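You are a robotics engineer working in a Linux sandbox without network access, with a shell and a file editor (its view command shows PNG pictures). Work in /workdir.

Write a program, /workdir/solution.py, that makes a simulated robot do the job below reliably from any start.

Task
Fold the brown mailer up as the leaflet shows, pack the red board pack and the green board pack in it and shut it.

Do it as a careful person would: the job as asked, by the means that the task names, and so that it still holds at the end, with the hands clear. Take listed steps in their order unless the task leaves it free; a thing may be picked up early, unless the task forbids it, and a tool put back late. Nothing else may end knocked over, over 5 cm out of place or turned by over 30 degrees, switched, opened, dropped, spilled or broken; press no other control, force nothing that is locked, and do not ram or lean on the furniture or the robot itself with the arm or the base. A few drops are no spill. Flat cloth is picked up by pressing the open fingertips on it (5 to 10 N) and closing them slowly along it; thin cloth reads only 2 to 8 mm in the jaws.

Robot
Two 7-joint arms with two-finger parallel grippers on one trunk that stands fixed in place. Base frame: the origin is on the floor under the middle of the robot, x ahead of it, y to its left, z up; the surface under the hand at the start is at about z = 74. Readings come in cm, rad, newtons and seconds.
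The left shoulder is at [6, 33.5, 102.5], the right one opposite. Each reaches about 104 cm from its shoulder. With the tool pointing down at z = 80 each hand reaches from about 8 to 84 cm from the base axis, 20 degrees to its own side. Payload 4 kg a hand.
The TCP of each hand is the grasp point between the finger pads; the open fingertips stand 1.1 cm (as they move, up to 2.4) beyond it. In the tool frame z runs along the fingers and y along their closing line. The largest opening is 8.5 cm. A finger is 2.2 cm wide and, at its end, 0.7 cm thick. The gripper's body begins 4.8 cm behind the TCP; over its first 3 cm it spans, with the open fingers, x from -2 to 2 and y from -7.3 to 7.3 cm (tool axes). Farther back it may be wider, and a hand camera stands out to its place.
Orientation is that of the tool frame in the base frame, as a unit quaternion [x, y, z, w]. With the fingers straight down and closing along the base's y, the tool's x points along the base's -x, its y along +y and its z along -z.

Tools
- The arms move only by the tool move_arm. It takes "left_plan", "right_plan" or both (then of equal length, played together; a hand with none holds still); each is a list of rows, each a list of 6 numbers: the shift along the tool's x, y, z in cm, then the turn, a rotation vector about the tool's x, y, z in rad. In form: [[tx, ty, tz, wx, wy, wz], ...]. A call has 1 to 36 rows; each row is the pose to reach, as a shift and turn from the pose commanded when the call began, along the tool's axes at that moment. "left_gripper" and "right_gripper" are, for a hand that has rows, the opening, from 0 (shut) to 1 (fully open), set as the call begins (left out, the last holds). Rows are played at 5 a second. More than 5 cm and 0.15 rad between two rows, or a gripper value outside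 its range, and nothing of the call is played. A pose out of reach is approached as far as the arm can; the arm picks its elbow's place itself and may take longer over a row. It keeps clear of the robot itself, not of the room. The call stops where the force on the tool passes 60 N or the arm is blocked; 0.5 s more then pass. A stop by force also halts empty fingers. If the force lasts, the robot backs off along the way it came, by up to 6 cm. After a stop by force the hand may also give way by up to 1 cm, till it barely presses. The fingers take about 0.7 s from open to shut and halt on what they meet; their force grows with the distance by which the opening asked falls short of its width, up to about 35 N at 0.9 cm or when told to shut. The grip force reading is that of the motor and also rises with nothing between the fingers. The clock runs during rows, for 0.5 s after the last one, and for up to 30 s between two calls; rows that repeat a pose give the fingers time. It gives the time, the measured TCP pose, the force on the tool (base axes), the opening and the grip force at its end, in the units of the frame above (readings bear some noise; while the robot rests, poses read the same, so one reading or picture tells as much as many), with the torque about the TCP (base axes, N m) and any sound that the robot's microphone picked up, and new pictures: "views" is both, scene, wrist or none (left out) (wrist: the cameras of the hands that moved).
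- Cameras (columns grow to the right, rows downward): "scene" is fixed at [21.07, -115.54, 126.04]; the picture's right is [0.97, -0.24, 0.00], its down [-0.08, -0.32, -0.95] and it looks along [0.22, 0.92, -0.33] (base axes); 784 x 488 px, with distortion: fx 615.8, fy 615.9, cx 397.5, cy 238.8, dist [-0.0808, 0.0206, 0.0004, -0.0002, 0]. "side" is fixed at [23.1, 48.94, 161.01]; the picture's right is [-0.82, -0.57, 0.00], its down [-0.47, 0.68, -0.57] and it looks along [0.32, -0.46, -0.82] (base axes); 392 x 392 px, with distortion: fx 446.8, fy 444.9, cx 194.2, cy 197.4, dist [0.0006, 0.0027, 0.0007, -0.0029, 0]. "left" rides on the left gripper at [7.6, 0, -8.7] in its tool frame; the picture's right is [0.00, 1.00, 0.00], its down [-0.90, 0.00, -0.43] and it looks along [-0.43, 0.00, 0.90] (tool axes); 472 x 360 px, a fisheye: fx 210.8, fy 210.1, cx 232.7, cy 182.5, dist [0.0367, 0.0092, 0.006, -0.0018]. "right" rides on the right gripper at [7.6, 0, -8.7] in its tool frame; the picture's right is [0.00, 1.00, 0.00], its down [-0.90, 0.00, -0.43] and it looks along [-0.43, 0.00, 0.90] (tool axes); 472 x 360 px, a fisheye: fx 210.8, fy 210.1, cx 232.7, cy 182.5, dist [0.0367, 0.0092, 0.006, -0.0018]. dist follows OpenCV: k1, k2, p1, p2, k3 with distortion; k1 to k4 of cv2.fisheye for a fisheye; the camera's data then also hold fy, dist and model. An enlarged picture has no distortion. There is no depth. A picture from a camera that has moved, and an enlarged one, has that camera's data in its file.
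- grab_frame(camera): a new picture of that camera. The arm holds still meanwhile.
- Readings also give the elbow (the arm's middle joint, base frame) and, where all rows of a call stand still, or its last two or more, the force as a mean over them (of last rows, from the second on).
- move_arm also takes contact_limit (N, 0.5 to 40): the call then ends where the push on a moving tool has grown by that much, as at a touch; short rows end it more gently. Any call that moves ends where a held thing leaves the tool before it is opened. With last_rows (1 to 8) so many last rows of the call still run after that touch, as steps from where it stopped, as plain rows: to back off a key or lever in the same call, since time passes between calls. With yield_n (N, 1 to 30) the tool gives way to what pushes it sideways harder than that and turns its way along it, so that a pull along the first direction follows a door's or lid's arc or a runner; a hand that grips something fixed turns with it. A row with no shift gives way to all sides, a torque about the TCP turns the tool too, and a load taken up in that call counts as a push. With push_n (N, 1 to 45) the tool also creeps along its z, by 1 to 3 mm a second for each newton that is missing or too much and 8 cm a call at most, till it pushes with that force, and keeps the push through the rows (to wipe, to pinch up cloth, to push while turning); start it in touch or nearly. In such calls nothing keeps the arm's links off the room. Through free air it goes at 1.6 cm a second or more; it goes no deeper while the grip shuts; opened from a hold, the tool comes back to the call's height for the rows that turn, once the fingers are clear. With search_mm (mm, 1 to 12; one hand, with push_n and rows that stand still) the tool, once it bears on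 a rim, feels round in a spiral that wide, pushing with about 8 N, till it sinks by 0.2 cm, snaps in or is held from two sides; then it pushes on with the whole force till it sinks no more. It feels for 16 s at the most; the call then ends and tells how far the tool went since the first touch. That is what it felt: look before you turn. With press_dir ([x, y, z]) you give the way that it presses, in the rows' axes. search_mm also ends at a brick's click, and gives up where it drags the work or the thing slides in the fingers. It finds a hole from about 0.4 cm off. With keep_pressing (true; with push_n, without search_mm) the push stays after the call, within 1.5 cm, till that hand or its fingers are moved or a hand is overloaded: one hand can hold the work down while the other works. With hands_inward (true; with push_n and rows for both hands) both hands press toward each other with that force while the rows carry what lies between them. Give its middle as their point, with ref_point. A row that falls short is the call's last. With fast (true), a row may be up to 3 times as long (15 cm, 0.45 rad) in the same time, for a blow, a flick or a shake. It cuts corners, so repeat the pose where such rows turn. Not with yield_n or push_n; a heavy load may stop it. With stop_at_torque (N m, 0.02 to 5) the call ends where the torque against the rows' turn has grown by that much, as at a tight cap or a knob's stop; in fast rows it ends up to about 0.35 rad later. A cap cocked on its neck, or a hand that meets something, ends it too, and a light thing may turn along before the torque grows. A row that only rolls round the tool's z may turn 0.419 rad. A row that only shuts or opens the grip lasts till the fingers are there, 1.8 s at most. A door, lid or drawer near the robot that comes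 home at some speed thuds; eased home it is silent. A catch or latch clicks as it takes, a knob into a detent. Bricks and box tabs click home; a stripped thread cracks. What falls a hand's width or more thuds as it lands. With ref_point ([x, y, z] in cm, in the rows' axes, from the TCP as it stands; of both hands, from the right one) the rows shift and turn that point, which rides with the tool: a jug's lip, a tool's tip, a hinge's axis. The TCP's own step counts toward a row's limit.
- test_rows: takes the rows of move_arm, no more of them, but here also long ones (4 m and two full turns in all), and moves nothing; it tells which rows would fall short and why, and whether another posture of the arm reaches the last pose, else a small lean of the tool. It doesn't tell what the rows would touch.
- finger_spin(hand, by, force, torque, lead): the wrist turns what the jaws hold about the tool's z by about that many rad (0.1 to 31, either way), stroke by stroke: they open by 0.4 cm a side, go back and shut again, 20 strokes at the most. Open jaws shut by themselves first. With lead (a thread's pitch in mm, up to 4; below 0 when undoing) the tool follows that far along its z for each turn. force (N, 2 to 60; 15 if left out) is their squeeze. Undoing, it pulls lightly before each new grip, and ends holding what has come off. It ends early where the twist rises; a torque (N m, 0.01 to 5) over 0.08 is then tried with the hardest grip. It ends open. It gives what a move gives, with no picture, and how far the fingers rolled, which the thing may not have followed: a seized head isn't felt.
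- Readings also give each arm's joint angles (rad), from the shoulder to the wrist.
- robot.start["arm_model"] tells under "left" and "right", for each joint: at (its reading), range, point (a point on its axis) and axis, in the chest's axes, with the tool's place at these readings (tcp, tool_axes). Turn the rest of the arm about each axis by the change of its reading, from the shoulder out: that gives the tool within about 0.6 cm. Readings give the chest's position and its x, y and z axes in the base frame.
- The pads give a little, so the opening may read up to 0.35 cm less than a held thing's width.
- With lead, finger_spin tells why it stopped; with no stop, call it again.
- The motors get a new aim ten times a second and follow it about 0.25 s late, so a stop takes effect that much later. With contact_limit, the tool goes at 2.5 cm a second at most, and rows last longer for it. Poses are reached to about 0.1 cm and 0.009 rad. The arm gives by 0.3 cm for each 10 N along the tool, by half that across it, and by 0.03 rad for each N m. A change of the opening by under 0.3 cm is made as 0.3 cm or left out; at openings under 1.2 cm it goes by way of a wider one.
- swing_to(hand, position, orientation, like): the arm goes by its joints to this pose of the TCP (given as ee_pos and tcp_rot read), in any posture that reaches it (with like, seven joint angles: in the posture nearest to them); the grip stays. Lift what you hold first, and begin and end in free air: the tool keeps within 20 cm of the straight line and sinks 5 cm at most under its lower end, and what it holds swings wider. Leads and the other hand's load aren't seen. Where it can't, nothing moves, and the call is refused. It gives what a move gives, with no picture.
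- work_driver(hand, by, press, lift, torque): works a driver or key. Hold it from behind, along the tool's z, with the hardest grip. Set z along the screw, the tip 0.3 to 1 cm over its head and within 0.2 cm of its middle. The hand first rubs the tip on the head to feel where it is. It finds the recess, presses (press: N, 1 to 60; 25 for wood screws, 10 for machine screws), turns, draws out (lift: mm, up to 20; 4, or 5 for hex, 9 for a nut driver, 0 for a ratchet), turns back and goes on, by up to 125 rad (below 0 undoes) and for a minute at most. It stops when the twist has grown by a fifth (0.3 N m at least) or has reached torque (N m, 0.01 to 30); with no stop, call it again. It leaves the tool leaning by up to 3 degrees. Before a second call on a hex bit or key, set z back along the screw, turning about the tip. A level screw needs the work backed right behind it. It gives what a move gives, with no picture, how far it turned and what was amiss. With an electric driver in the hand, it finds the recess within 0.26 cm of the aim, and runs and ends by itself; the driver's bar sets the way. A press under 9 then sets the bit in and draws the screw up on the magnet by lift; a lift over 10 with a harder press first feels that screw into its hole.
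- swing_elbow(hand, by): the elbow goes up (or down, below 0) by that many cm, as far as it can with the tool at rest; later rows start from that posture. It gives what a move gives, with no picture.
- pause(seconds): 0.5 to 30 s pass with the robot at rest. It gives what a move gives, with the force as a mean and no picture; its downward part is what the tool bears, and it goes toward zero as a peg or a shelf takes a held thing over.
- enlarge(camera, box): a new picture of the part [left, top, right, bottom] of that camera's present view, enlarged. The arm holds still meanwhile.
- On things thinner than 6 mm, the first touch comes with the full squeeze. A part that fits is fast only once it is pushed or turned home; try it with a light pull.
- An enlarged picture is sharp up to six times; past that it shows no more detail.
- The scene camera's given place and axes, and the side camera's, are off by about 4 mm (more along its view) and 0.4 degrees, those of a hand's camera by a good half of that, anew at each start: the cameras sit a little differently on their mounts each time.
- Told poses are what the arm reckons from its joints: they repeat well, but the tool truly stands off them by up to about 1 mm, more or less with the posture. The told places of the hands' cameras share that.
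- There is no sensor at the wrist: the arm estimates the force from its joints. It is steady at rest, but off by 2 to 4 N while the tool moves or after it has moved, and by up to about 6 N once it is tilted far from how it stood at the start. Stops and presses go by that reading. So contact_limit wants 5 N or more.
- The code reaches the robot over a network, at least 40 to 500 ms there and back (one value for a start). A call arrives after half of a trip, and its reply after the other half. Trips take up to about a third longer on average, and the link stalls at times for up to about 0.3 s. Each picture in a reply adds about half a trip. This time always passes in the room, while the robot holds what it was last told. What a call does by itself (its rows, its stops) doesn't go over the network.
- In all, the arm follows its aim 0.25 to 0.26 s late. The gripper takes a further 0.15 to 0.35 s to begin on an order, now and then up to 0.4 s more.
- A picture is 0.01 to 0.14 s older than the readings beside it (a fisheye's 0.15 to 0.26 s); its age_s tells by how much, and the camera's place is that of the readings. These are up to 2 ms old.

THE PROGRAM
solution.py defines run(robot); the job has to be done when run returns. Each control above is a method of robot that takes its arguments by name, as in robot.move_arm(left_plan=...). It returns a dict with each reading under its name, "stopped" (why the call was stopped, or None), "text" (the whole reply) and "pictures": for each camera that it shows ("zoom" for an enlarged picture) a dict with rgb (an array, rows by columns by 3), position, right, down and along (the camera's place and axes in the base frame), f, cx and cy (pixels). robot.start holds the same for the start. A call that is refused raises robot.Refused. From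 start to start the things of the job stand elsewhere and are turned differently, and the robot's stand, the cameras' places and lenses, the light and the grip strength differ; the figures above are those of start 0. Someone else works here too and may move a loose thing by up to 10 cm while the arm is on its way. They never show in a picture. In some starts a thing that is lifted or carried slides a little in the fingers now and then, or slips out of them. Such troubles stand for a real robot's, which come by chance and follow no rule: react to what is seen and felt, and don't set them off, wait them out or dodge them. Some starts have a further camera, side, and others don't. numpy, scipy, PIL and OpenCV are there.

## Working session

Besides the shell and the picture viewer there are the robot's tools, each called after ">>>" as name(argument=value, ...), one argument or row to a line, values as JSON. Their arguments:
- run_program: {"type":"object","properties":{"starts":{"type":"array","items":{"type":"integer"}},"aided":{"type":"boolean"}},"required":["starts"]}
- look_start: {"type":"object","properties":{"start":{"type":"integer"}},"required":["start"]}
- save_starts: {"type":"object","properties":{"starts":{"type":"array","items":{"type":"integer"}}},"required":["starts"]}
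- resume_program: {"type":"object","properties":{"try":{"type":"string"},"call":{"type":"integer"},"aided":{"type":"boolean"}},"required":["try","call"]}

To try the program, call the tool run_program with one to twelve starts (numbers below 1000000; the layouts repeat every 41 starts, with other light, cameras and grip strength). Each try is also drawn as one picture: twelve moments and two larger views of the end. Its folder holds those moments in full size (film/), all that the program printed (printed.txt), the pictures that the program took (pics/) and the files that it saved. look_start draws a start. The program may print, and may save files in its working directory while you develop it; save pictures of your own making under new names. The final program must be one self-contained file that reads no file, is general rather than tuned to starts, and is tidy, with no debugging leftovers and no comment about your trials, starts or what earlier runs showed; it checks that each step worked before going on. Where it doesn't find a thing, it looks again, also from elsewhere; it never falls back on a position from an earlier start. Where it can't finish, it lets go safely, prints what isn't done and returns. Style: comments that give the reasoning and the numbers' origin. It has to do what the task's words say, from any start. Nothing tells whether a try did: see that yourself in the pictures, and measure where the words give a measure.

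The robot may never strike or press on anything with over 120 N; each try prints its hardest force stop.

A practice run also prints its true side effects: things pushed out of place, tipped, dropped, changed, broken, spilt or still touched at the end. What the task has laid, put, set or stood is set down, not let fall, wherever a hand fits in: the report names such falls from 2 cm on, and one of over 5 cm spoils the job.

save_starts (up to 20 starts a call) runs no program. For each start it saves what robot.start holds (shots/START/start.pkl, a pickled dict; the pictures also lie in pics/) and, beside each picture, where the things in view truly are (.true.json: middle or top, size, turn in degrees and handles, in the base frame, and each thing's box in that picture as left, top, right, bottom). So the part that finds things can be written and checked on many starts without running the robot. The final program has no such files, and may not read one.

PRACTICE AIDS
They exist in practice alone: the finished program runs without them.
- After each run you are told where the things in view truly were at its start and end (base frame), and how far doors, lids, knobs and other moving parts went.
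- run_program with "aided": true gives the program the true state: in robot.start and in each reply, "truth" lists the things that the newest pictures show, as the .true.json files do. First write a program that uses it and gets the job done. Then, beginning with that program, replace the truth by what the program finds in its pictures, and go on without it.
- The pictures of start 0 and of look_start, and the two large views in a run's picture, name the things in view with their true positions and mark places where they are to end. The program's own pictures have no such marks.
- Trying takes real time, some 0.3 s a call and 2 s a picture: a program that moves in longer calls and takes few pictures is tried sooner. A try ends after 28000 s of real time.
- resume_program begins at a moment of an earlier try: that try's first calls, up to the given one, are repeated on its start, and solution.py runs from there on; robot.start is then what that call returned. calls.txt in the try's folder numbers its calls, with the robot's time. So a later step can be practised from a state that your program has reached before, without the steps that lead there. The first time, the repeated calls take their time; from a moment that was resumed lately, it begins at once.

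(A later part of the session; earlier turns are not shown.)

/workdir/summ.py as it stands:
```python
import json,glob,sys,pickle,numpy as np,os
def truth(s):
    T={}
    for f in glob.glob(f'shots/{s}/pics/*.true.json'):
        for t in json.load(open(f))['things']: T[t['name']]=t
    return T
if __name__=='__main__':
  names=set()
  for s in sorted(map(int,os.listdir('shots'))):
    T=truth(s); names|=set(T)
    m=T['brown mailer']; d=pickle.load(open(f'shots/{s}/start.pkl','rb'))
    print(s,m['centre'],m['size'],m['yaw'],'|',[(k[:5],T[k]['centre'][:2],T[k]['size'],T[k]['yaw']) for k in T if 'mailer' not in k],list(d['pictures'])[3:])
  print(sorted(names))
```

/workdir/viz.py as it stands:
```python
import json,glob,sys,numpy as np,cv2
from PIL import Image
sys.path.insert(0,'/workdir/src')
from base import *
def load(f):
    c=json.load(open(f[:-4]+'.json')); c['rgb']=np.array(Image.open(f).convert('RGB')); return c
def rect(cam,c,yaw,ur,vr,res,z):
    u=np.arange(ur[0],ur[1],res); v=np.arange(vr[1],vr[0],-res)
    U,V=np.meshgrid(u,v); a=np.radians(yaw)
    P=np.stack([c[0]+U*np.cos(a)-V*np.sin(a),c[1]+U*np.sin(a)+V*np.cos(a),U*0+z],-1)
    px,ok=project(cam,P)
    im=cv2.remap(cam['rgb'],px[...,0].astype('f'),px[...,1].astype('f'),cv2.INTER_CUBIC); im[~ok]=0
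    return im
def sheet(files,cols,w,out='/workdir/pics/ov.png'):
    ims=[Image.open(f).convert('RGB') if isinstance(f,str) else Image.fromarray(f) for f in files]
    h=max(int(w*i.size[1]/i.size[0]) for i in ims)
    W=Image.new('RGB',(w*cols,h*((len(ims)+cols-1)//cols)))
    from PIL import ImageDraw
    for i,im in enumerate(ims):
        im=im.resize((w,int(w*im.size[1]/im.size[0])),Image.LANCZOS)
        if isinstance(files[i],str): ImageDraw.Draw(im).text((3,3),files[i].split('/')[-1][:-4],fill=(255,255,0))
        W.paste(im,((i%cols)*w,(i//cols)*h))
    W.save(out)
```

```bash
cd /workdir && sed -n 360,700p src/job.py
```

```text
        return holder, self.hold_pose(self.box, [-4.2 * s, -0.8], [-22 * s, -7], 90 + 90 * s)

    def ears(self, s):
        box = self.box
        holder, hold = self.hold_base(s)
        hand = OTHER[holder]

        def tip(end, a, r, h, out, ahead):
            return box.pose([s * (8.6 + r * cos(a)), end * (5.7 - r * sin(a)), h], [s * out, -ahead], -90)

        ends = [end for end, ear in ((1, 'back ear'), (-1, 'front ear')) if self.bench.folds[ear, s] < 90 - SLACK]
        for end in ends:
            angles = [-42, -25, 0, 25, 45, 65, 90, 110, 124, 135]
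            sweep = [tip(end, *row) for row in zip(
                angles, np.interp(angles, [-42, -25, 25, 90], [4.7, 4.1, 3.9, 3.3]),
                np.interp(angles, [-25, 45, 140], [1.4, 1.85, 1.2]),
                np.interp(angles, [25, 65, 110, 140], [37, 31, 18, 12]),
                np.interp(angles, [-25, 0, 65, 90], [-6, -6, 20, 24] if end > 0 else [14, 12, 3, 3]))]
            if end == ends[0]:
                self.travel({holder: raised(hold, 1.5), hand: backed(sweep[0], 2)}, 7.5, grip={hand: 0, holder: 0})
                self.press(holder, hold)
            else:
                self.travel({hand: backed(sweep[0], 2)}, 7.5)
            self.go(hand, sweep[0], step=2.5)
            self.go(hand, *sweep[1:], hold=16, step=1.5)
            seat = [box.pose([8.6 * s, v * end, z], [4 * s, -26 if end > 0 else 3], -90, [1.1 * end, 0, 2.4])
                    for v, z in ((4.3, 6.2), (4.2, 4.55), (3.0, 4.3), (3.0, 6.2))]
            self.go(hand, sweep[7], sweep[5], raised(sweep[5], 4.5), seat[0], step=1.5)
            self.go(hand, *seat[1:3], step=0.45, hold=2)
            self.go(hand, seat[3])

    def side_wall(self, s):
        box = self.box
        holder, hold = self.hold_base(s)
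        hand = OTHER[holder]
        crease = box.sub([8.84 * s, -0.8, 0], 90 - 90 * s)
        spin, aside = -90 * s, -6 * s

        def outer(x, z, lean, gap):
            """The inner edge of the outer finger's tip at (x, z)."""
            return crease.pose([x, 0, z], [lean, aside], spin, [0, gap / 2 * sin(spin), tip_length(gap)])

        def chain(a, d, reach=5.12, deep=0.9):
            x, z = reach * heading(a) + deep * heading(d)
            return crease.pose([x, 0, z + CARD / 2], [90 - d, aside], spin)

        self.travel({holder: raised(hold, 1.5)}, 8, grip={holder: 0})
        self.press(holder, hold, 28)
        if self.bench.folds['top', s] < 45:
            self.travel({hand: crease.pose([12.5, 0, 4], [0, aside], 0)}, 7, grip={hand: 0})
            if not self.flap_is_up(s):
                self.flick(hand, crease.sub([5.17, 0, 0], 0), 4.54, 0, aside)
            self.grip_flap(hand, crease.sub([5.17, 0, 0], 0), spin)
            self.go(hand, chain(2, 75), chain(2, 95), step=0.7)
            self.pinch(hand)
            self.go(hand, *[chain(bearing([x, z]), d, np.hypot(x, z)) for x, z, d in ((4.9, 0.35, 100), (4.6, 0.5, 104), (4.3, 0.5, 108), (4.05, 0.45, 111), (3.85, 0.2, 114), (3.8, -0.1, 116), (3.85, -0.4, 116))])
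            self.robot.pause(seconds=5)
            self.go(hand, *[chain(a, d, 4.7, 0.4) for a, d in ((10, 108), (20, 110), (35, 115))], step=1)
            self.go(hand, *[chain(a, 115, 4.7, 0.4) for a in (50, 62, 75)], step=1, hold=8)
            loose = chain(45, 112, 4.75, 0.4)
            self.go(hand, chain(60, 115, 4.7, 0.4), loose, step=1)
            self.go(hand, loose, grip=1.3, hold=2)
            self.go(hand, backed(chain(45, 108), 4.6), outer(7, 9, 30, 1.2), outer(8, 4, 55, 1.2), step=2)
        else:
            self.travel({hand: outer(8, 4, 55, 1.2)}, 9, grip={hand: 1.2})
        self.go(hand, outer(7.5, 1.2, 55, 4.3), grip=4.3, hold=2)
        self.go(hand, outer(4, 1.3, 55, 4.3), outer(3, 1.8, 55, 4.3), outer(2, 2.8, 55, 4.3), outer(0.4, 3.6, 50, 4.3), step=1)
        self.go(hand, outer(0.3, 3.6, 15, 4.3), outer(0.25, 2.6, 8, 4.3), step=0.5, swing=0.09)
        for gap, z in ((3.5, 2.0), (2.7, 0.35), (2.0, 0.35), (1.3, 0.45)):
            self.go(hand, outer(0.15, z, gap, gap), grip=gap, step=0.5, hold=1)
        self.go(hand, outer(0.1, 0.45, 0, 0.65), outer(0.1, 0.45, 0, 0.65), outer(0.1, 0.7, 0, 0.65), grip=0, hold=2)
        self.go(hand, outer(0.1, 0.3, 0, 0.65))
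        self.go(hand, self.arms.pose[hand], grip=2.5, hold=2)
        self.go(hand, raised(self.arms.pose[hand], 6))
        self.robot.log('CLICKS', self.arms.clicks)

    def pack_pose(self, pack, grasp, lift):
        """A grasp is the hand's turn against the pack and its lean about the closing line."""
        spin, lean = grasp
        return pack.sub([0, 0, 0], spin).pose([0.4, 0, 0.3 + 1.1 * abs(sin(lean)) + lift], [lean, 0], 0, [0, 0, tip_length(5)])

    def choose_grasp(self, colour, grasps):
        pack = self.bench.packs[colour]
        hand = 'left' if pack.origin[1] > self.box.origin[1] / 2 else 'right'

        def margin(grasp):
            pose = self.pack_pose(pack, grasp, 0)
            return min(self.bench.room(arm_shape(hand, pose, 7.5), colour), ease(hand, pose), 1.5)

        def effort(grasp):
            return abs(wrap(pack.yaw + grasp[0])) / 300 + abs(grasp[1] - PACK_LEAN) / 100 + 0.8 * (grasp[0] % 180 == 0)

        grasp = max(grasps, key=lambda grasp: margin(grasp) - effort(grasp))
        return hand, grasp, margin(grasp)

    def take_pack(self, colour, hand, grasp):
        was = self.bench.packs[colour]
        width = PACK[int(grasp[0] % 180 == 0)]
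        play = 1 if self.inside(colour) else 2.5
        self.travel({hand: self.pack_pose(was, grasp, 4.5)}, 8, grip={hand: min(width + play, FULL_OPEN)})
        found = self.bench.find_pack([self.bench.view(hand)], colour)
        pack = self.bench.packs[colour]
        if not found or np.linalg.norm(pack.origin - was.origin) > 2 or abs(pack.yaw - was.yaw) > 15:
            raise Trouble(f'the {colour} pack is not where it was')
        self.go(hand, self.pack_pose(pack, grasp, 2.5), step=1.5)
        self.go(hand, self.pack_pose(pack, grasp, 0), step=0.5, contact_limit=12)
        self.go(hand, self.pack_pose(pack, grasp, 0), grip=width - 1, hold=3)
        if abs(self.arms.opening(hand) - width) > 0.6:
            raise Trouble(f'the {colour} pack is not between the fingers')
        drawn = Frame([min(pack.origin[0], self.bench.foot - 7), *pack.origin[1:]], pack.yaw)
        self.go(hand, self.pack_pose(pack, grasp, 1.2), self.pack_pose(drawn, grasp, 1.2), step=2.5, carrying=True)

    def set_pack_down(self, hand, place, grasp):
        self.go(hand, self.pack_pose(place, grasp, 1.2), step=1.3, carrying=True)
        self.arms.move({hand: [self.pack_pose(place, grasp, 0)]}, step=0.4, carrying=True, contact_limit=12)
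        self.go(hand, self.arms.pose[hand], grip=self.arms.opening(hand) + 0.6, hold=2)
        self.go(hand, self.pack_pose(place, grasp, 2.5), step=1.5)

    def work_area(self):
        """The distance of each cell from where the blank and the low hands will pass."""
        frames = [self.box] if self.at_workplace() else self.turning_path()
        lanes = {s: [(0, -4, 0), (27 * s, -4, 0), (27 * s, 3, 0), (0, 3, 0)] for s in (1, -1)}
        folds = self.bench.folds
        moving = mailer_shape(folds) + [lanes[self.handle_side()]] * int(folds['front'] < 60)
        loops = [frame.at(loop) for frame in frames for loop in moving]
        loops += [frames[-1].at(lane) for s, lane in lanes.items() if folds['outer', s] < 80]
        return ndimage.distance_transform_edt(1 - footprint(loops)) * CELL

    def well_placed(self, colour):
        cell = tuple(np.round((self.bench.packs[colour].origin[:2] - GRID[0, 0]) / CELL).astype(int))
        spare = 0 if self.bench.folds['front'] > 60 else 0.7
        return self.inside(colour) or min(self.work_area()[cell] - 4.2, self.choose_grasp(colour, PACKING_GRASPS)[2]) > spare

    def park(self, colour):
        bench = self.bench
        hand, grasp, _ = self.choose_grasp(colour, list(itertools.product((90, -90, 0, 180), (15, 0, -15, 30, -30))))
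        pack = bench.packs[colour]
        other = next(p for c, p in bench.packs.items() if c != colour)
        margin = np.min([self.work_area() - 6, ndimage.distance_transform_edt(bench.free) * CELL - 5,
                         bench.foot - 9 - GRID[..., 0], GRID[..., 0] - 32, SIDE[hand] * GRID[..., 1],
                         59 - np.linalg.norm(GRID - shoulder(hand)[:2], axis=2),
                         np.linalg.norm(GRID - other.origin[:2], axis=2) - 14], axis=0)
        score = np.minimum(margin, 0.5) - 0.02 * np.linalg.norm(GRID - pack.origin[:2], axis=2)
        place = Frame([*GRID.reshape(-1, 2)[score.argmax()], TABLE], pack.yaw)
        self.robot.log('PARK', colour, hand, grasp, place.origin, margin.flat[score.argmax()])
        self.take_pack(colour, hand, grasp)
        self.go(hand, self.pack_pose(place, grasp, 1.2), step=2.5, carrying=True)
        self.set_pack_down(hand, place, grasp)
        bench.packs[colour] = place

    def inside(self, colour):
        return self.bench.folds['front'] > 60 and (abs(self.box.local(self.bench.packs[colour].origin)[:2]) < [8.8, 5.6]).all()

    def packed(self, colour):
        corners = self.box.local(self.bench.packs[colour].at(block_shape(PACK)[0]))
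        aside = abs(corners[:, 0].mean()) > 2.3 or all(map(self.inside, PACKS))
        return aside and (abs(corners[:, :2] - [0, 0.4]) < [7.4, 5.1]).all()

    def pack(self, colour):
        hand, grasp, _ = self.choose_grasp(colour, PACKING_GRASPS)
        s = SIDE[hand]
        goal = 3.3 * s
        for other in PACKS:
            if other != colour and self.inside(other):
                taken = self.box.local(self.bench.packs[other].origin)[0]
                goal = -np.sign(taken) * np.clip(6.6 - abs(taken), 3.3, 4.2)

        def spot(u, v):
            return self.box.sub([u, v, CARD], -90 - grasp[0])

        way = [] if self.inside(colour) else [(16 * s, -2.5, 1.2), (14 * s, -2.5, 5.4), (goal, -2.5, 5.4), (goal, -0.9, 5.4)]
        self.take_pack(colour, hand, grasp)
        self.go(hand, *[self.pack_pose(spot(u, v), grasp, z) for u, v, z in way + [(goal, -0.2, 2.5)]], step=2.5, carrying=True)
        self.set_pack_down(hand, spot(goal, -0.2), grasp)
        self.go(hand, self.pack_pose(spot(goal, -1.5), grasp, 5.5), self.pack_pose(spot(4 * s, -5), grasp, 9), step=2.5)
        self.bench.packs[colour] = spot(goal, -0.2)

    def hold_wall(self, s):
        """The hand of the other side grips the finished wall there."""
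        holder = HAND_AT[-s]
        hold = self.box.pose([-8.6 * s, -2.6, 2], [0, -15], -90)
        self.travel({holder: raised(hold, 4.5)}, 8, grip={holder: 2.4})
        self.confirm(holder)
        self.go(holder, hold, step=1.5)
        self.go(holder, hold, grip=0, hold=3)
        return holder, hold

    def let_wall_go(self, holder, hold):
        self.go(holder, hold, grip=2.2, hold=2)
        self.go(holder, raised(hold, 5), step=1.5)

    def wing(self, s):
        box = self.box
        hand = HAND_AT[s]

        def fork(w, z=12.2):
            radial = np.array([s * cos(w), -sin(w)])
            return box.pose([*([8 * s, 5.8] + 2.5 * radial), z], 12 * radial, bearing(radial))

        def slot(u, gap, z=12.7):
            return box.pose([u * s, 6.2, z], [0, 0], 90 - 90 * s, [0, -gap / 2 * s, tip_length(gap)])

        now = self.bench.folds['wing', s]
        if now < 45:
            first = fork(now)
            self.travel({hand: (first[0] + 5 * np.append(heading(box.yaw + 90 - (90 + now) * s), 0), first[1])}, 12, grip={hand: 4.5})
            self.go(hand, first, step=1.5)
            self.go(hand, first, grip=0.6, hold=2)
            self.go(hand, *[fork(w) for w in range(15, 121, 15) if w > now], hold=6)
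            self.go(hand, fork(100), fork(80), fork(62))
            self.go(hand, fork(62), grip=2.6, hold=1)
            self.go(hand, fork(62, 16), step=2)
        self.travel({hand: slot(12.5, 2.6)}, 16, grip={hand: 2.6})
        self.go(hand, slot(6, 2.6), step=0.7)
        self.go(hand, slot(6, 2.6), slot(6, 1.9), grip=1.3, hold=14)
        self.go(hand, slot(6, 2.6), grip=2.6, hold=2)
        self.go(hand, slot(12, 2.6), step=1.5)

    def tuck_flap(self, s):
        box = self.box
        hand = HAND_AT[s]

        def pinch(lid, bend, d=1.9):
            flap = np.array([0, -sin(lid + bend), cos(lid + bend)])
            out = np.array([s, 0, 0])
            z, x = -unit(flap + out), unit(flap - out)
            axes = box.axes @ np.column_stack([x, np.cross(z, x), z])
            return box.at([0, 5.8 - 11.02 * sin(lid), 4.73 + 11.02 * cos(lid)] + d * flap) - 2.4 * axes[:, 2], axes

        now = self.bench.folds['tuck']
        self.travel({hand: pinch(-2, now, 6.5)}, 22, grip={hand: 7})
        self.go(hand, pinch(-2, now), step=1.5)
        self.go(hand, pinch(-2, now), grip=0.6, hold=3)
        self.go(hand, pinch(-12, 30), pinch(-22, 65), pinch(-25, 100), step=1, hold=10)
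        self.go(hand, pinch(-10, 75), pinch(8, 52), step=1)
        self.go(hand, pinch(8, 52), grip=3.5, hold=2)
        self.go(hand, pinch(8, 52, 7), step=1.5)

    def close(self, s):
        box = self.box
        hand = HAND_AT[s]
        holder = OTHER[hand]
        gap = 5.0

        def cradle(lid, bend, d=2.6):
            b = -d * cos(bend) + np.sqrt(gap**2 - (d * sin(bend))**2)
            corner = np.array([5.8, 4.73]) + 11.02 * heading(90 + lid)
            front = corner + d * heading(90 + lid + bend) + 0.08 * heading(lid + bend)
            back = corner - b * heading(90 + lid) + 0.08 * heading(lid)
            lean = min(-bearing(back - front), 40)
            return box.pose([2.8 * s, *front], [0, lean], 90 - 90 * s, [0, gap / 2 * s, tip_length(gap)])

        hold = box.pose([-8.92 * s, -2.5, 4.85], [-28 * s, 0], 90 + 90 * s, [-0.5, 0, 2.4])
        self.travel({holder: raised(hold, 1.5)}, 8, grip={holder: 0})
        self.press(holder, hold, 14)
        self.travel({hand: backed(cradle(-12, 52), 2)}, 22, grip={hand: gap})
        self.go(hand, cradle(-12, 52))
        self.go(hand, *[cradle(*a) for a in ((0, 54), (12, 60), (24, 68), (36, 80), (46, 94), (55, 106), (62, 107))], step=0.8)
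        self.go(hand, cradle(69, 106), cradle(74, 105), step=0.5)
        last = box.pose([2.8 * s, -1.8, 4.5], [0, 3], 90 - 90 * s, [0, -gap / 2 * s, tip_length(gap)])
        self.go(hand, raised(last, 1.5), step=0.5)
        self.go(hand, last, step=0.4, hold=8)
        self.go(hand, raised(last, 5), step=1.5)
        self.go(holder, backed(hold, 5), step=1.5)

    def lid_flaps(self, s):
        holder, hold = self.hold_wall(s)
        if self.bench.folds['wing', s] < 90 - SLACK:
            self.wing(s)
        if s < 0 and self.bench.folds['tuck'] < 48 - SLACK:
            self.tuck_flap(s)
        self.let_wall_go(holder, hold)

    def retreat(self):
        """Lets go of whatever is held or pressed and draws both hands out the way they point."""
        arms = self.arms
        arms.sync()
        for hand in sorted(HANDS, key=lambda h: h == self.holder):
            if arms.pose[hand][0][2] < TABLE + 22:
                arms.move({hand: [arms.pose[hand]]}, grip={hand: arms.opening(hand) + 0.8}, hold=2)
                arms.move({hand: [backed(arms.pose[hand], 5)]}, step=1.5)
                p, axes = arms.pose[hand]
                arms.move({hand: [(p + 5 * UP, attitude([0, 0], lean_and_spin(axes, hand)[2]))]}, step=1.5)

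    def attempt(self, what, act, hoped=(), wanted=None):
        self.tries[what] += 1
        if self.tries[what] > TRIES:
            raise Trouble(what)
        self.robot.tag = what.replace(' ', '')[:7]
        try:
            act()
        except (Trouble, self.robot.Refused) as trouble:
            self.robot.log('TROUBLE', what, trouble)
            self.robot.snap(self.box.origin + 3 * UP, half=22)
            self.retreat()
        self.robot.tag = 'look'
        self.look(dict(hoped), wanted)

    def arrange(self):
        while True:
            colour = next((colour for colour in PACKS if not self.well_placed(colour)), None)
            if colour:
                self.attempt(f'parking the {colour} pack', partial(self.park, colour), wanted=colour)
            elif self.at_workplace():
                return
            elif self.bench.folds['front'] > 60:
                self.attempt('sliding', self.slide_back)
            else:
                self.attempt('turning', self.turn_blank, {('inner', self.handle_side()): 32})

    def achieve(self, what, act, done, hoped=(), wanted=None):
        while not done():
            self.arrange()
            self.attempt(what, act, hoped, wanted)

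    def fold(self, what, act, angles, clicks=0):
        clicks += self.arms.clicks
        self.achieve(what, act, hoped=angles, done=lambda: self.arms.clicks >= clicks and all(
            self.bench.folds[crease] >= angle - SLACK for crease, angle in angles.items()))

    def work(self):
        self.fold('front wall', self.front_wall, {'front': 87})
        self.fold('back wall', self.back_wall, {'back': 87})
        for s in (-1, 1):
            self.fold(f'ears {s}', partial(self.ears, s), {('back ear', s): 90, ('front ear', s): 90})
        for s in (1, -1):
            self.fold(f'side wall {s}', partial(self.side_wall, s), {(part, s): 90 for part in ('outer', 'top', 'inner')},
                      2 * (self.bench.folds['outer', s] < 80))
        self.fold('wing 1', partial(self.lid_flaps, 1), {('wing', 1): 90})
        self.fold('wing -1', partial(self.lid_flaps, -1), {('wing', -1): 90, 'tuck': 48})
        for colour in PACKS * 2:
            self.achieve(f'packing {colour}', partial(self.pack, colour), partial(self.packed, colour), wanted=colour)
        self.achieve('shutting', partial(self.close, 1), lambda: self.bench.folds['lid'] > 85, {'lid': 90, 'tuck': 90})
```

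```bash
cd /workdir && cat src/dev.py src/exp.py; cat mk.sh ed.py lg sm st z.py; ls runs | tail -30
```

```text
import json as _json
SHORT={'front wall':'F','back wall':'B','lid':'L','tuck flap':'T','left back ear':'lbe','left front ear':'lfe','right back ear':'rbe','right front ear':'rfe',
 'left outer wall':'lo','left wall top':'lt','left inner wall':'li','right outer wall':'ro','right wall top':'rt','right inner wall':'ri','left lid wing':'lw','right lid wing':'rw'}
class Dev:
    """Wraps the robot and logs each call."""
    def __init__(s,robot):
        s._r=robot; s.start=robot.start; s.Refused=robot.Refused; s.n=0; s.f=open('log.txt','w'); s.tag=''; s.truth={}
        s.last=robot.start; s.note(robot.start,'start')
    def log(s,*a):
        print(*a,file=s.f); s.f.flush()
    def note(s,r,name):
        T={t['name']:t for t in r.get('truth',[])}; s.truth.update(T)
        line=f"{s.n} {name[:4]} {s.tag} "
        if 'left_ee_pos' in r:
            s.last=r
            for h in HANDS: line+=f"{h[0].upper()}{np.round(r[h+'_ee_pos'],1).tolist()} f{np.round(r[h+'_wrist_force']).astype(int).tolist()} o{r[h+'_opening']} "
            if 'brown mailer' in T: m=T['brown mailer']; line+=f"| {m['centre']} y{m['yaw']:.0f} t{m['tilt']} "
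            line+=' '.join(f"{v}{T['brown mailer '+k]['now']:.0f}" for k,v in SHORT.items() if 'brown mailer '+k in T)
            ex=[l for l in r['text'].split('\n') if not l.startswith(('time_s','left_','right_','chest','left joints allow','right joints allow'))]
            s.log(line.replace(', ',','),*ex)
        with open('truth.jsonl','a') as f: f.write(_json.dumps({'n':s.n,'tag':s.tag,'truth':r.get('truth',[]),'r':{k:v for k,v in r.items() if k.startswith(('left_','right_','time'))}})+'\n')
    def __getattr__(s,name):
        fn=getattr(s._r,name)
        def call(**kw):
            r=fn(**kw); s.n+=1; s.note(r,name); return r
        return call
    def snap(s,P,cam='scene',half=16):
        c=s.cams[cam]; px,_=project(c,np.array([P],float)); x,y=px[0]
        w=c['f']*half/np.linalg.norm(np.array(P)-c['position']); H,W=c['rgb'].shape[:2]; h=w*H/W
        x=np.clip(x,w,W-w); y=np.clip(y,h,H-h)
        return s.enlarge(camera=cam,box=[int(x-w),int(y-h),int(x+w),int(y+h)])
    def expect(s,side=0,**kw):
        L={v:k for k,v in SHORT.items()}
        for k,(a,b) in kw.items():
            k={0:'',1:'r',-1:'l'}[side]+k; t=s.truth.get('brown mailer '+L[k])
            if t and not a<=t['now']<=b: raise Trouble(f"expected {k} in {a,b}: {t['now']}")
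    def check(s,B):
        save_state(B)
        if not s.truth: return s.log('SEEN',f'q{B.quality:.2f}',B.box.origin[:2].round(2),round(B.box.yaw,1),' '.join(f'{nm(k)}{v:.0f}' for k,v in B.folds.items() if abs(v)>4))
        T=Bench(s); set_truth(T)
        s.log('SEEN',s.n,f'q{B.quality:.2f}',(B.box.origin-T.box.origin)[:2].round(2).tolist(),round(wrap(B.box.yaw-T.box.yaw),1),' '.join(f'{nm(k)}{B.folds[k]:.0f}/{v:.0f}' for k,v in T.folds.items() if abs(v-B.folds[k])>(16 if k in EARS else 5)),
              *[f'{c}{d:.1f}' for c in T.packs if (d:=np.linalg.norm(B.packs[c].origin-T.packs[c].origin))>0.5])
    def getcams(s):
        s.cams={}
        for c in ('scene','side'):
            if c in s.start.get('pictures',{}): s.cams[c]=s.start['pictures'][c]
            else:
                try: s.cams[c]=s.grab_frame(camera=c)['pictures'][c]
                except s.Refused: pass

def true_frame(robot):
    T={t['name'][13:]:t for t in robot.last['truth'] if t['name'].startswith('brown mailer')}
    a=[];b=[]
    if '' in T: a.append((0,0)); b.append(T['']['centre'][:2])
    if 'inside' in T: a.append((0,0.4)); b.append(T['inside']['top'][:2])
    for k,p in (('front wall',(0,-5.6)),('back wall',(0,5.62)),('left outer wall',(-8.84,0)),('right outer wall',(8.84,0))):
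        if k in T: a.append(p); b.append(T[k]['pivot'][:2])
    for k,p in (('left wall top',(-13.53,0)),('right wall top',(13.53,0)),('left inner wall',(-14.01,0)),('right inner wall',(14.01,0)),('lid',(0,10.3))):
        if k in T and abs(T[k]['pivot'][2]-74.1)<0.15: a.append(p); b.append(T[k]['pivot'][:2])
    a=np.array(a,float);b=np.array(b,float); ca=a.mean(0);cb=b.mean(0)
    za=(a-ca)@[1,1j]; zb=(b-cb)@[1,1j]; w=(zb*za.conj()).sum()
    if '' in T: w+=30*np.exp(1j*np.radians(T['']['yaw']))
    w/=abs(w); c=cb@[1,1j]-w*(ca@[1,1j])
    return Frame([c.real,c.imag,74],np.degrees(np.angle(w)))

TRUE_NAMES={'front':'front wall','back':'back wall','lid':'lid','tuck':'tuck flap'}
for _s,_n in ((1,'right'),(-1,'left')):
    for _k,_v in (('back ear','back ear'),('front ear','front ear'),('outer','outer wall'),('top','wall top'),('inner','inner wall'),('wing','lid wing')): TRUE_NAMES[_k,_s]=_n+' '+_v
def set_truth(B):
    robot=B.robot; B.box=true_frame(robot)
    for k,n in TRUE_NAMES.items():
        if 'brown mailer '+n in robot.truth: B.folds[k]=robot.truth['brown mailer '+n]['now']
    for c in PACKS:
        t=robot.truth.get(c+' board pack')
        if t: B.packs[c]=Frame([*t['centre'][:2],74],t['yaw'])
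def save_state(B):
    import pickle
    d={k:v for k,v in B.__dict__.items() if k!='robot'}; d['box']=(B.box.origin,B.box.yaw); d['packs']={c:(p.origin,p.yaw) for c,p in B.packs.items()}
    pickle.dump(d,open(f'state{B.robot.n:03d}.pkl','wb'))
def load_state(B):
    import pickle,base64,zlib
    d=pickle.loads(zlib.decompress(base64.b64decode(STATE))); B.__dict__.update(d)
    B.box=Frame(*d['box']); B.packs={c:Frame(*p) for c,p in d['packs'].items()}
def nm(k): return k if isinstance(k,str) else k[0].replace(' ','')+('+' if k[1]>0 else '-')+':'
def run(robot):
    robot=Dev(robot); robot.getcams()
    J=Job(robot); B=J.bench
    try:
        if robot.start['time_s']<1: J.survey()
        else: load_state(B); J.look({},None)
        J.work()
        robot.log('DONE',robot.last['time_s'])
    except Trouble as e: robot.log('TROUBLE end',e)
    robot.snap(J.box.origin+3*UP,half=22)
cd /workdir; cat src/base.py src/see.py src/job.py src/dev.py src/state.py src/exp.py > solution.py; python3 -c "import solution"
class Ed:
    def __init__(s,f): s.f='/workdir/src/'+f; s.s=open(s.f).read()
    def swap(s,name,new,until):
        a=s.s.index(name); b=s.s.index(until,a+5) if until else len(s.s); s.s=s.s[:a]+new+s.s[b:]; return s.w()
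    def rep(s,a,b,n=1):
        assert s.s.count(a)>=1 and (n==0 or s.s.count(a)==n),(a,s.s.count(a)); s.s=s.s.replace(a,b); return s.w()
    def add(s,t): s.s+=t; return s.w()
    def w(s): open(s.f,'w').write(s.s); return s
#!/usr/bin/env python3
# lg [run|-] [x] [from] : log with only the changed crease angles
import sys,glob,re,os
os.chdir('/workdir'); a=sys.argv[1:]
d=sorted(glob.glob('runs/*'))[-1] if not a or a[0]=='-' else sorted(glob.glob('runs/*_start'+a[0][1:]))[-1] if a[0][0]=='s' else glob.glob('runs/%03d_start%s'%(int(a[0].split('_')[0]),(a[0]+'_*').split('_')[1]))[0]
pos='x' in a[1:]; tags=[x for x in a[1:] if x!='x']; st={}
for l in open(d+'/log.txt'):
    l=l.rstrip(); m=re.match(r'(\d+) (\w+) (\S*) L(\S+) f(\S+) o(\S+) R(\S+) f(\S+) o(\S+) ?(.*)',l)
    if not m:
        if not tags or 'TROUBLE' in l or any(t in st.get('tag','') for t in tags): print(l)
        continue
    n,name,tag,lp,lf,lo,rp,rf,ro,rest=m.groups(); out=[n]
    if name!='move': out.append(name)
    if tag!=st.get('tag'): out.append(tag.upper()); st['tag']=tag
    for h,p,f,o in (('L',lp,lf,lo),('R',rp,rf,ro)):
        t=''; F=eval(f)
        if pos and p!=st.get(h+'p'): t+=p; st[h+'p']=p
        if max(abs(x-y) for x,y in zip(F,st.get(h+'f',[0,0,0])))>2: t+='f'+f; st[h+'f']=F
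        if abs(float(o)-st.get(h+'o',-1))>0.06: t+='o'+o; st[h+'o']=float(o)
        if t: out.append(h+':'+t)
    m=re.match(r'\| (\S+ y\S+ t\S+) ?(.*)',rest)
    if m:
        if m[1]!=st.get('box'): out.append(m[1].replace(',74.1]',']').replace(' t0','')); st['box']=m[1]
        rest=m[2]
    ws=rest.split()
    while ws and (m:=re.fullmatch(r'([A-Za-z]+)(-?\d+)',ws[0])):
        ws.pop(0)
        if abs(int(m[2])-st.get(m[1],0))>1: out.append(m[0]); st[m[1]]=int(m[2])
    t=re.sub(r'; the commanded pose.*','',' '.join(ws)).replace('the force on the tool changed by as much as was asked','CONTACT')
    if (not tags or any(x in tag for x in tags)) and (len(out)>1 or t) and name!='grab': print(*out,t)
#!/bin/bash
# sm RUN [pattern]: summary lines of each start of a run
for d in /workdir/runs/$(printf %03d $1)_*; do echo "== $d" | sed 's|/workdir/runs/||'; grep -E "^(${2:-TROUBLE|DONE})" $d/log.txt | cut -c1-200 | sed 's/, /,/g' | tr '\n' ';'; echo; tail -3 $d/printed.txt; done
#!/usr/bin/env python3
# st runs/NNN_startS/stateXXX.pkl : embed that state for a resume
import sys,zlib,base64
open('/workdir/src/state.py','w').write("STATE='"+base64.b64encode(zlib.compress(open(sys.argv[1],'rb').read())).decode()+"'\n")
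from viz import *
import sys
# usage: z.py [run|-] [cols] [width] [first] [last]
a=sys.argv[1:]
d=sorted(glob.glob('runs/*'))[-1] if not a or a[0]=='-' else sorted(glob.glob('runs/*_start'+a[0][1:]))[-1] if a[0][0]=='s' else glob.glob('runs/%03d_start%s'%(int(a[0].split('_')[0]),(a[0]+'_*').split('_')[1]))[0]
f=sorted(glob.glob(d+'/pics/*zoom.png'))
cols=int(a[1]) if len(a)>1 else 3; w=int(a[2]) if len(a)>2 else 500
if len(a)>3: f=f[int(a[3]):int(a[4]) if len(a)>4 else None]
print(d,len(f)); sheet(f,cols,w)
039_start1
039_start12
039_start16
039_start18
039_start2
039_start6
040_start12
040_start18
041_start14
041_start18
041_start2
041_start6
042_start2
042_start6
043_start2
043_start6
044_start14
044_start18
044_start2
044_start6
045_start18
045_start2
045_start4
045_start6
046_start1
046_start18
046_start3
046_start4
046_start7
046_start8
```

```bash
cd /workdir && ./sm 46 'TROUBLE|DONE|PLAN|PARK' | cut -c1-900; ./lg 46_4 x turning | head -40 | cut -c1-250
```

```text
== 046_start1
PLAN [1.  4.  5.6] 13 13 right 0 90 5 5;TROUBLE packing red the red pack is not where it was;DONE 736.1;
== 046_start18
PARK red left (-90,15) [44.5 33.5 74. ] 0.5;PARK green right (90,15) [ 56.5 -29.5  74. ] 0.5;TROUBLE turning the blank is out of reach;TROUBLE turning the blank is out of reach;TROUBLE turning the blank is out of reach;TROUBLE turning the blank is out of reach;TROUBLE turning the blank is out of reach;TROUBLE end turning;
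== 046_start3
PARK green right (90,15) [ 53.5 -33.5  74. ] 0.5;TROUBLE turning the blank is out of reach;TROUBLE turning the blank is out of reach;TROUBLE turning the blank is out of reach;TROUBLE turning the blank is out of reach;TROUBLE turning the blank is out of reach;TROUBLE end turning;
== 046_start4
PARK red left (90,15) [50.  33.5 74. ] 0.5;PLAN [ 0.  10.   2.4] 30 31 right 0 -90 11 11;TROUBLE turning stopped in row 9 (left hand): the arm was blocked; the commanded pose is now the measured one;PLAN [ 0.  10.   2.4] 30 31 right 0 -90 11 11;TROUBLE turning stopped in row 9 (left hand): the arm was blocked; the commanded pose is now the measured one;PLAN [ 0.  10.   2.4] 30 31 right 0 -90 11 11;TROUBLE turning stopped in row 9 (left hand): the arm was blocked; the commanded pose is now the measured one;PLAN [ 0.  10.   2.4] 30 31 right 0 -90 11 11;TROUBLE turning stopped in row 9 (left hand): the arm was blocked; the commanded pose is now the measured one;PLAN [ 0.  10.   2.4] 30 31 right 0 -90 11 11;TROUBLE turning stopped in row 9 (left hand): the arm was blocked (hand on the other arm); the commanded pose is now the measured one;TROUBLE end turning;
== 046_start7
PARK red left (-90,0) [64.5 33.5 74. ] 0.5;PARK green right (-90,15) [ 44.5 -33.   74. ] 0.5;PLAN [1.  9.  3.8] 28 29 left 0 90 10 10;PLAN [1.  4.  5.6] 12 12 left 0 -90 5 5;DONE 736.4;
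== 046_start8
PARK green right (90,15) [ 60.5 -26.5  74. ] 0.5;PLAN [1.  8.  4.5] 26 27 left 0 90 10 10;PLAN [1.  4.  5.6] 12 12 left 0 -90 5 5;PARK green right (0,15) [ 50.  -15.5  74. ] 0.5;DONE 787.9;
34 TURNING L:[50.1,40.0,96.3] R:[50.1,-40.0,96.4] 
PLAN [ 0.  10.   2.4] 30 31 right 0 -90 11 11
37 L:[49.1,15.8,85.8]o0.0 R:[44.0,-5.6,85.7]f[-1,-2,3]o0.0 
38 L:[48.5,11.5,78.0]f[5,3,-5] R:[41.7,9.5,79.9]f[-3,-6,2] stops so far: 1 stopped in row 9 (left hand): the arm was blocked
TROUBLE turning stopped in row 9 (left hand): the arm was blocked; the commanded pose is now the measured one
40 L:[48.4,11.4,78.2]f[-1,2,-1]o0.81 R:[41.8,9.4,80.0]f[0,-1,0] stops so far: 1
41 L:[50.6,12.6,82.6] stops so far: 1
42 L:[50.5,12.7,87.6] R:[41.8,9.4,79.9] stops so far: 1
43 R:[41.8,9.3,80.0]o0.81 stops so far: 1
44 L:[50.8,12.8,87.9]f[2,2,5] R:[41.7,9.0,84.6]f[-4,-3,-6]o0.71 stops so far: 1
45 L:[50.6,12.9,87.5]f[0,5,0] R:[42.0,9.0,87.9]f[-2,-4,-2]o0.78 right hand out of reach, approached as far as the arm can: row 3 (row 3: the arm would meet the other arm; short by 0.9 cm and 0.0 rad) stops so far: 1
54 TURNING L:[50.0,40.1,96.3] R:[49.9,-40.0,96.4] stops so far: 1
PLAN [ 0.  10.   2.4] 30 31 right 0 -90 11 11
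57 L:[49.3,15.8,85.7]o0.0 R:[43.8,-5.6,85.6]o0.0 stops so far: 1
58 L:[49.0,9.3,78.3] R:[40.6,10.5,80.2] stops so far: 2 stopped in row 9 (left hand): the arm was blocked
TROUBLE turning stopped in row 9 (left hand): the arm was blocked; the commanded pose is now the measured one
60 L:[49.2,9.8,78.2]o0.81 R:[40.7,10.5,80.2] stops so far: 2
61 L:[51.4,11.4,82.5] stops so far: 2
62 L:[51.4,11.2,87.5] stops so far: 2
63 R:o0.81 stops so far: 2
64 L:[51.4,11.2,87.6] R:[40.8,10.3,85.2] stops so far: 2
65 L:[51.5,11.2,87.7]f[1,1,2] R:[40.6,10.3,86.3]f[-3,-1,-5] right hand out of reach, approached as far as the arm can: row 2 (row 2: the arm would meet the other arm; short by 1.2 cm and 0.0 rad) stops so far: 2
72 TURNING L:[50.0,40.0,96.4] R:[50.0,-40.0,96.4] stops so far: 2
PLAN [ 0.  10.   2.4] 30 31 right 0 -90 11 11
75 L:[49.2,15.7,85.7]o0.0 R:[44.0,-5.5,85.6]o0.0 stops so far: 2
76 L:[48.8,11.2,78.0]f[-3,1,-1] R:[41.3,10.0,79.8]f[-1,-3,0] stops so far: 3 stopped in row 9 (left hand): the arm was blocked
TROUBLE turning stopped in row 9 (left hand): the arm was blocked; the commanded pose is now the measured one
78 L:[48.7,11.3,78.1]o0.81 R:[41.4,9.9,79.8] stops so far: 3
79 L:[51.0,12.5,82.5] stops so far: 3
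80 L:[50.9,12.3,87.5]f[0,0,-1] R:f[0,0,0] stops so far: 3
81 L:[50.9,12.4,87.5] R:o0.81 stops so far: 3
82 L:[51.0,12.5,87.8]f[2,3,4] R:[41.2,9.6,84.5]f[-4,-3,-5]o0.71 stops so far: 3
83 L:[51.2,12.6,88.0]f[5,4,7] R:[41.1,9.4,85.9]f[-5,-5,-10] right hand out of reach, approached as far as the arm can: row 2 (row 2: the arm would meet the other arm; short by 0.7 cm and 0.0 rad) stops so far: 3
92 TURNING L:[50.0,40.0,96.4] R:[50.0,-40.0,96.4] stops so far: 3
PLAN [ 0.  10.   2.4] 30 31 right 0 -90 11 11
95 L:[49.1,15.8,85.7]f[-1,2,0]o0.0 R:[43.9,-5.6,85.7]o0.0 stops so far: 3
96 L:[48.6,11.1,77.9] R:[41.2,10.2,80.0] stops so far: 4 stopped in row 9 (left hand): the arm was blocked
TROUBLE turning stopped in row 9 (left hand): the arm was blocked; the commanded pose is now the measured one
98 L:[48.6,11.2,78.0]o0.78 R:[41.3,10.0,80.0] stops so far: 4
99 L:[50.8,12.4,82.5] stops so far: 4
```

```bash
cd /workdir && cat /tmp/plan.py; cat /tmp/dry.py | head -80; python3 - <<'E'
import json,glob
for s in range(20):
    f=sorted(glob.glob(f'/workdir/shots/{s}/pics/*true.json'))
    T={}
    for g in f:
        d=json.load(open(g))
        for t in (d if isinstance(d,list) else d.get('things',d.get('truth',[]))): T[t['name']]=t
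    print(s,[(k[:5],[round(x,1) for x in T[k]['centre'][:2]],round(T[k].get('yaw',0))) for k in T if 'centre' in T[k] and not k.startswith('brown mailer ')])
E
```

```text
# offline dry run of the layout logic on the saved starts (true table from the start pictures)
import sys,time,pickle; sys.path.insert(0,'/workdir')
from solution import *
import solution as S
from summ import truth
from viz import sheet
class Stop(Exception): pass
class R:
    def __init__(s,st): s.start=st; s.out=[]
    def log(s,*a):
        if a[0] in('PLAN','PARK'): print('   ',*[np.round(x,1).tolist() if isinstance(x,(np.ndarray,float,tuple)) else x for x in a])
ims=[]
for s in (map(int,sys.argv[1:]) if len(sys.argv)>1 else range(20)):
    st=pickle.load(open(f'/workdir/shots/{s}/start.pkl','rb')); T=truth(s)
    J=Job(R(st)); B=J.bench; t=T['brown mailer']; B.box=Frame([*t['centre'][:2],74],t['yaw'])
    for c in PACKS: t=T[c+' board pack']; B.packs[c]=Frame([*t['centre'][:2],74],t['yaw'])
    B.map_table([View(k,c) for k,c in st['pictures'].items()])
    print(s,B.edge,B.foot,J.workplace(),B.box.origin[:2],B.box.yaw)
    im=np.zeros(GRID.shape[:2]+(3,),np.uint8); im[B.free]=(60,90,160); im[...,0]+=(B.heights*5).astype(np.uint8); im[J.work_area()==0]//=2; im[footprint([B.box.at(l) for l in mailer_shape({})])>0]=(190,140,90)
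    def go(paths,**k):
        for h,P in paths.items():
            e=min(ease(h,p) for p in P); J.arms.pose[h]=P[-1]
            if e<-1.5: print('    EASE',h,round(e,1))
    J.arms.pose={h:J.rest(h) for h in HANDS}
    J.go_both=go; J.arms.sync=lambda *a:None; J.press=J.flick=J.pinch=lambda *a:None; J.arms.opening=lambda h:J.w; B.view=lambda h:None; B.find_pack=lambda *a:True
    tp=J.take_pack
    def take(c,h,g): J.w=PACK[int(g[0]%180==0)]; tp(c,h,g)
    J.take_pack=take
    for c,col in zip(PACKS,((255,0,0),(0,255,0))):
        im[footprint([B.packs[c].at(block_shape(PACK)[0])])>0]=col
        if not J.well_placed(c):
            J.park(c); im[footprint([B.packs[c].at(block_shape(PACK)[0])])>0]=255
            if not J.well_placed(c): print('    STILL BAD',J.choose_grasp(c,PACKING_GRASPS))
    t0=time.time()
    try:
      for k in range(3):
        if not J.at_workplace(): side=J.handle_side(); J.arms.pose={h:J.rest(h) for h in HANDS}; J.turn_blank(); B.folds['inner',side]=40
    except Trouble as e: print('    TROUBLE',e)
    im=np.ascontiguousarray(im[::-1,::-1]); cv2.putText(im,str(s),(3,15),0,0.5,(255,255,0)); ims.append(im)
print(time.time()-t0); sheet(ims,5,280)
import sys,pickle; sys.path.insert(0,'/workdir')
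from solution import *
class R:
    start=pickle.load(open('/workdir/shots/0/start.pkl','rb'))
    def log(s,*a): pass
    def pause(s,**k): pass
res={}
for X,Y,W in itertools.product((45.8,56),(-3,3),(86,94)):
  for up in (1,-1):
    J=Job(R()); B=J.bench; B.box=Frame([X,Y,74],W); B.folds['inner',up]=32
    def go(paths,step=4.5,swing=0.14,**k):
        for h,P in J.arms.rows(paths,4.5,0.3).items():
            for p,a in P:
                w=p-31*a[:,2]; d=np.linalg.norm(w-shoulder(h)); m=np.linalg.norm(w[:2]-[-7,0]); j7=abs(lean_and_spin(a,h)[2]-bearing(w-shoulder(h)))
                r=res.setdefault(name,[99,0,99,0]); r[:]=min(r[0],d),max(r[1],d),min(r[2],m),max(r[3],j7)
                if (d<24.2 or d>73 or m<11 or j7>160) and up==1 and W==86: print(name,h,X,Y,B.box.local(p+2.4*a[:,2]).round(1),lean_and_spin(a,h).round(),round(d,1),round(m,1),round(j7))
            J.arms.pose[h]=P[-1]
    J.go_both=go; J.arms.sync=lambda *a:None; J.pinch=J.confirm=lambda *a:None; J.press=lambda h,p,f=0:go({h:[p]}); J.flick=lambda h,c,w,s,a=0:go({h:[c.pose([w+.8,0,0],[0,a],s)]})
    for name,f in [('front',J.front_wall),('back',J.back_wall)]+[(f'{n}{s}',partial(g,s)) for n,g in (('ears',J.ears),('side',J.side_wall),('flaps',J.lid_flaps),('close',J.close)) for s in (1,-1) if up==1]:
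        J.arms.pose={h:J.rest(h) for h in HANDS}; f()
for k,v in res.items(): print(k,np.round(v,1))
0 [('brown', [47.8, -4.2], -96), ('red b', [43.7, 27.6], 54), ('green', [41.0, -28.1], -8)]
1 [('brown', [64.9, -6.5], 79), ('red b', [77.1, 14.2], -142), ('green', [62.4, -39.3], 122)]
2 [('brown', [44.7, 13.1], 21), ('red b', [55.1, 44.5], -110), ('green', [52.7, -15.8], 47)]
3 [('brown', [44.7, 15.9], 128), ('red b', [48.9, 41.7], 162), ('green', [53.3, -26.9], 165)]
4 [('brown', [54.8, -3.5], -48), ('red b', [50.2, 26.5], 130), ('green', [63.3, -35.5], 46)]
5 [('brown', [59.5, 0.7], 69), ('red b', [63.5, 36.9], 117), ('green', [63.2, -23.5], -151)]
6 [('brown', [58.7, 3.6], -169), ('red b', [64.1, 26.3], -66), ('green', [66.8, -28.7], -40)]
7 [('brown', [57.5, 12.3], -146), ('red b', [69.8, 32.1], -114), ('green', [46.4, -14.9], 30)]
8 [('brown', [58.7, 16.3], -160), ('red b', [55.3, 45.5], -176), ('green', [59.5, -19.6], -82)]
9 [('brown', [60.8, 1.3], 173), ('red b', [60.4, 25.9], 139), ('green', [50.8, -28.3], 34)]
10 [('brown', [50.3, -2.5], -121), ('red b', [45.1, 21.5], -21), ('green', [68.6, -23.5], -166)]
11 [('brown', [51.9, -0.8], -69), ('red b', [40.8, 25.9], -125), ('green', [66.5, -19.2], -158)]
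12 [('brown', [60.6, -3.5], -80), ('red b', [61.6, 29.8], -24), ('green', [69.3, -29.8], 99)]
13 [('brown', [61.0, 15.8], -55), ('red b', [64.9, 40.4], -178), ('green', [71.6, -11.9], 20), ('green', [71.2, -56.6], 0), ('red h', [75.4, -58.1], 0)]
14 [('brown', [68.2, 10.6], 47), ('red b', [76.2, 30.7], 69), ('green', [61.7, -17.2], 125)]
15 [('brown', [56.7, -10.8], -3), ('red b', [66.0, 18.8], 40), ('green', [61.7, -39.3], 102)]
16 [('brown', [56.7, 0.8], 36), ('red b', [51.3, 27.6], -111), ('green', [77.8, -19.8], -63)]
17 [('brown', [60.1, -7.0], 160), ('red b', [61.8, 28.8], -81), ('green', [74.7, -31.1], -132)]
18 [('brown', [48.7, -4.5], 59), ('red b', [44.8, 27.5], -95), ('green', [53.4, -22.8], 98), ('leafl', [76.0, 6.5], -84)]
19 [('brown', [61.5, 2.2], 102), ('red b', [64.9, 30.1], -136), ('green', [54.9, -31.6], -113), ('locat', [54.5, 75.7], 90), ('pin h', [54.5, 73.0], -90)]
```

```bash
cd /workdir && ./lg 46_1 turning | head -24 | cut -c1-200; ./lg 46_1 sidewal | head -60 | cut -c1-160
```

```text
15 TURNING 
PLAN [1.  4.  5.6] 13 13 right 0 90 5 5
18 L:f[-1,1,0]o0.0 R:f[-2,-2,1]o0.0 
confirm [0.23, -0.23, -0.66] 0.79
20 L:f[-3,2,5] 
21 L:f[-7,6,14] 
22 L:f[-8,7,17] 
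23 R:f[1,-2,2] 
25 R:f[0,-9,3] 
27 R:f[1,-10,0] lt9 li10 
28 R:f[-4,-11,9] lt3 li48 
29 R:f[1,-1,-1] lt0 li20 
30 R:o4.0 
31 R:f[1,2,0] 
32 R:f[1,-3,-1] lt3 li25 
33 R:o1.2 lt11 li44 
34 [64.9,-6.6] y79 lt14 li48 
35 R:o0.2 li54 
36 L:f[0,0,0] [64.9,-6.5] y79 lt10 li57 
37 R:f[-1,-3,2] [53.6,0.1] y90 lt8 li60 
38 R:f[0,-2,-1]o3.48 [53.5,1.0] y91 lt1 li33 
39 [53.5,0.9] y91 
TROUBLE packing red the red pack is not where it was
122 SIDEWAL R:o0.0 
confirm [-0.35, 0.28, 1.06] 0.64
124 R:f[-1,-1,5] [54.0,0.9] y92 
125 R:f[-7,-5,27] 
126 L:o0.0 
128 L:f[-4,0,6] 
129 L:f[0,10,1] 
130 rt10 ri11 
131 L:f[-1,2,1] rt13 ri50 
132 L:f[-1,-1,-1] rt1 ri22 
133 L:o4.0 [54.1,0.9] y92 
134 L:f[0,3,0] 
135 [54.1,1.0] y92 rt3 ri27 
136 L:o1.2 ro9 rt7 ri35 
137 rt13 ri64 
138 L:o0.2 rt18 ri67 
139 L:f[-7,15,19] rfe97 ro11 rt120 ri-15 
140 paus L:f[-6,14,16] [54.1,0.9] y92 F90 rt129 ri-24 
141 L:f[3,0,-3] F88 rfe90 ro34 rt82 ri-1 
142 L:f[5,1,1] ro74 rt53 ri-12 
143 L:f[4,-3,0] ro46 rt72 ri-6 
144 L:f[0,-1,-1]o1.28 ro38 ri-3 
145 L:f[-1,2,0] [54.2,0.9] y92 
146 L:o4.28 [54.2,1.0] y92 
147 ro87 rt74 ri4 
148 L:f[0,1,3] R:f[-4,-3,26] rbe90 ro90 rt98 ri14 
149 L:o3.6 rt103 ri26 
150 L:o2.68 ri50 
151 L:o2.04 rt101 ri61 
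152 L:f[-2,6,2]o0.72 rt74 ri106 
153 L:f[0,2,0]o0.64 rt91 ri90 heard: click, click
154 L:f[-1,4,5] 
155 L:f[-1,1,1]o2.52 
156 L:f[1,-1,-2] 
CLICKS 2
162 SIDEWAL L:o0.0 
confirm [-0.19, 0.06, -0.02] 0.75
164 L:f[-2,0,6] 
165 L:f[-9,4,26] 
166 R:o0.0 [54.3,1.0] y91 
167 R:o4.0 
170 R:o1.2 lo4 lt5 li45 
171 lo9 lt11 li68 
172 R:o0.2 li74 
173 L:f[-6,4,26] R:f[-3,-17,15] F90 lfe103 lt125 li-16 
174 paus lfe105 lt134 li-25 
175 R:f[3,-3,-2] [54.4,1.0] y91 lfe88 lo33 lt85 li-3 
176 R:f[4,-4,1] lbe88 lo72 lt62 li-19 
177 R:f[4,0,1] lo42 lt80 li-9 
178 R:o1.28 lo36 lt77 li-5 
179 R:f[2,1,-2] 
180 R:o4.28 
181 R:f[2,-2,-4] lo84 li5 
182 R:f[2,-1,0] lo87 lt96 li19 
183 R:o3.52 lbe90 lfe90 lo90 lt103 li27 
184 R:o2.72 li49 
185 R:o2.04 lt101 li61 
186 R:o1.52 lt90 li89 heard: click, click
187 R:f[1,-2,-7]o0.64 [54.4,0.9] y91 lt92 
188 R:f[-1,-4,2] 
```

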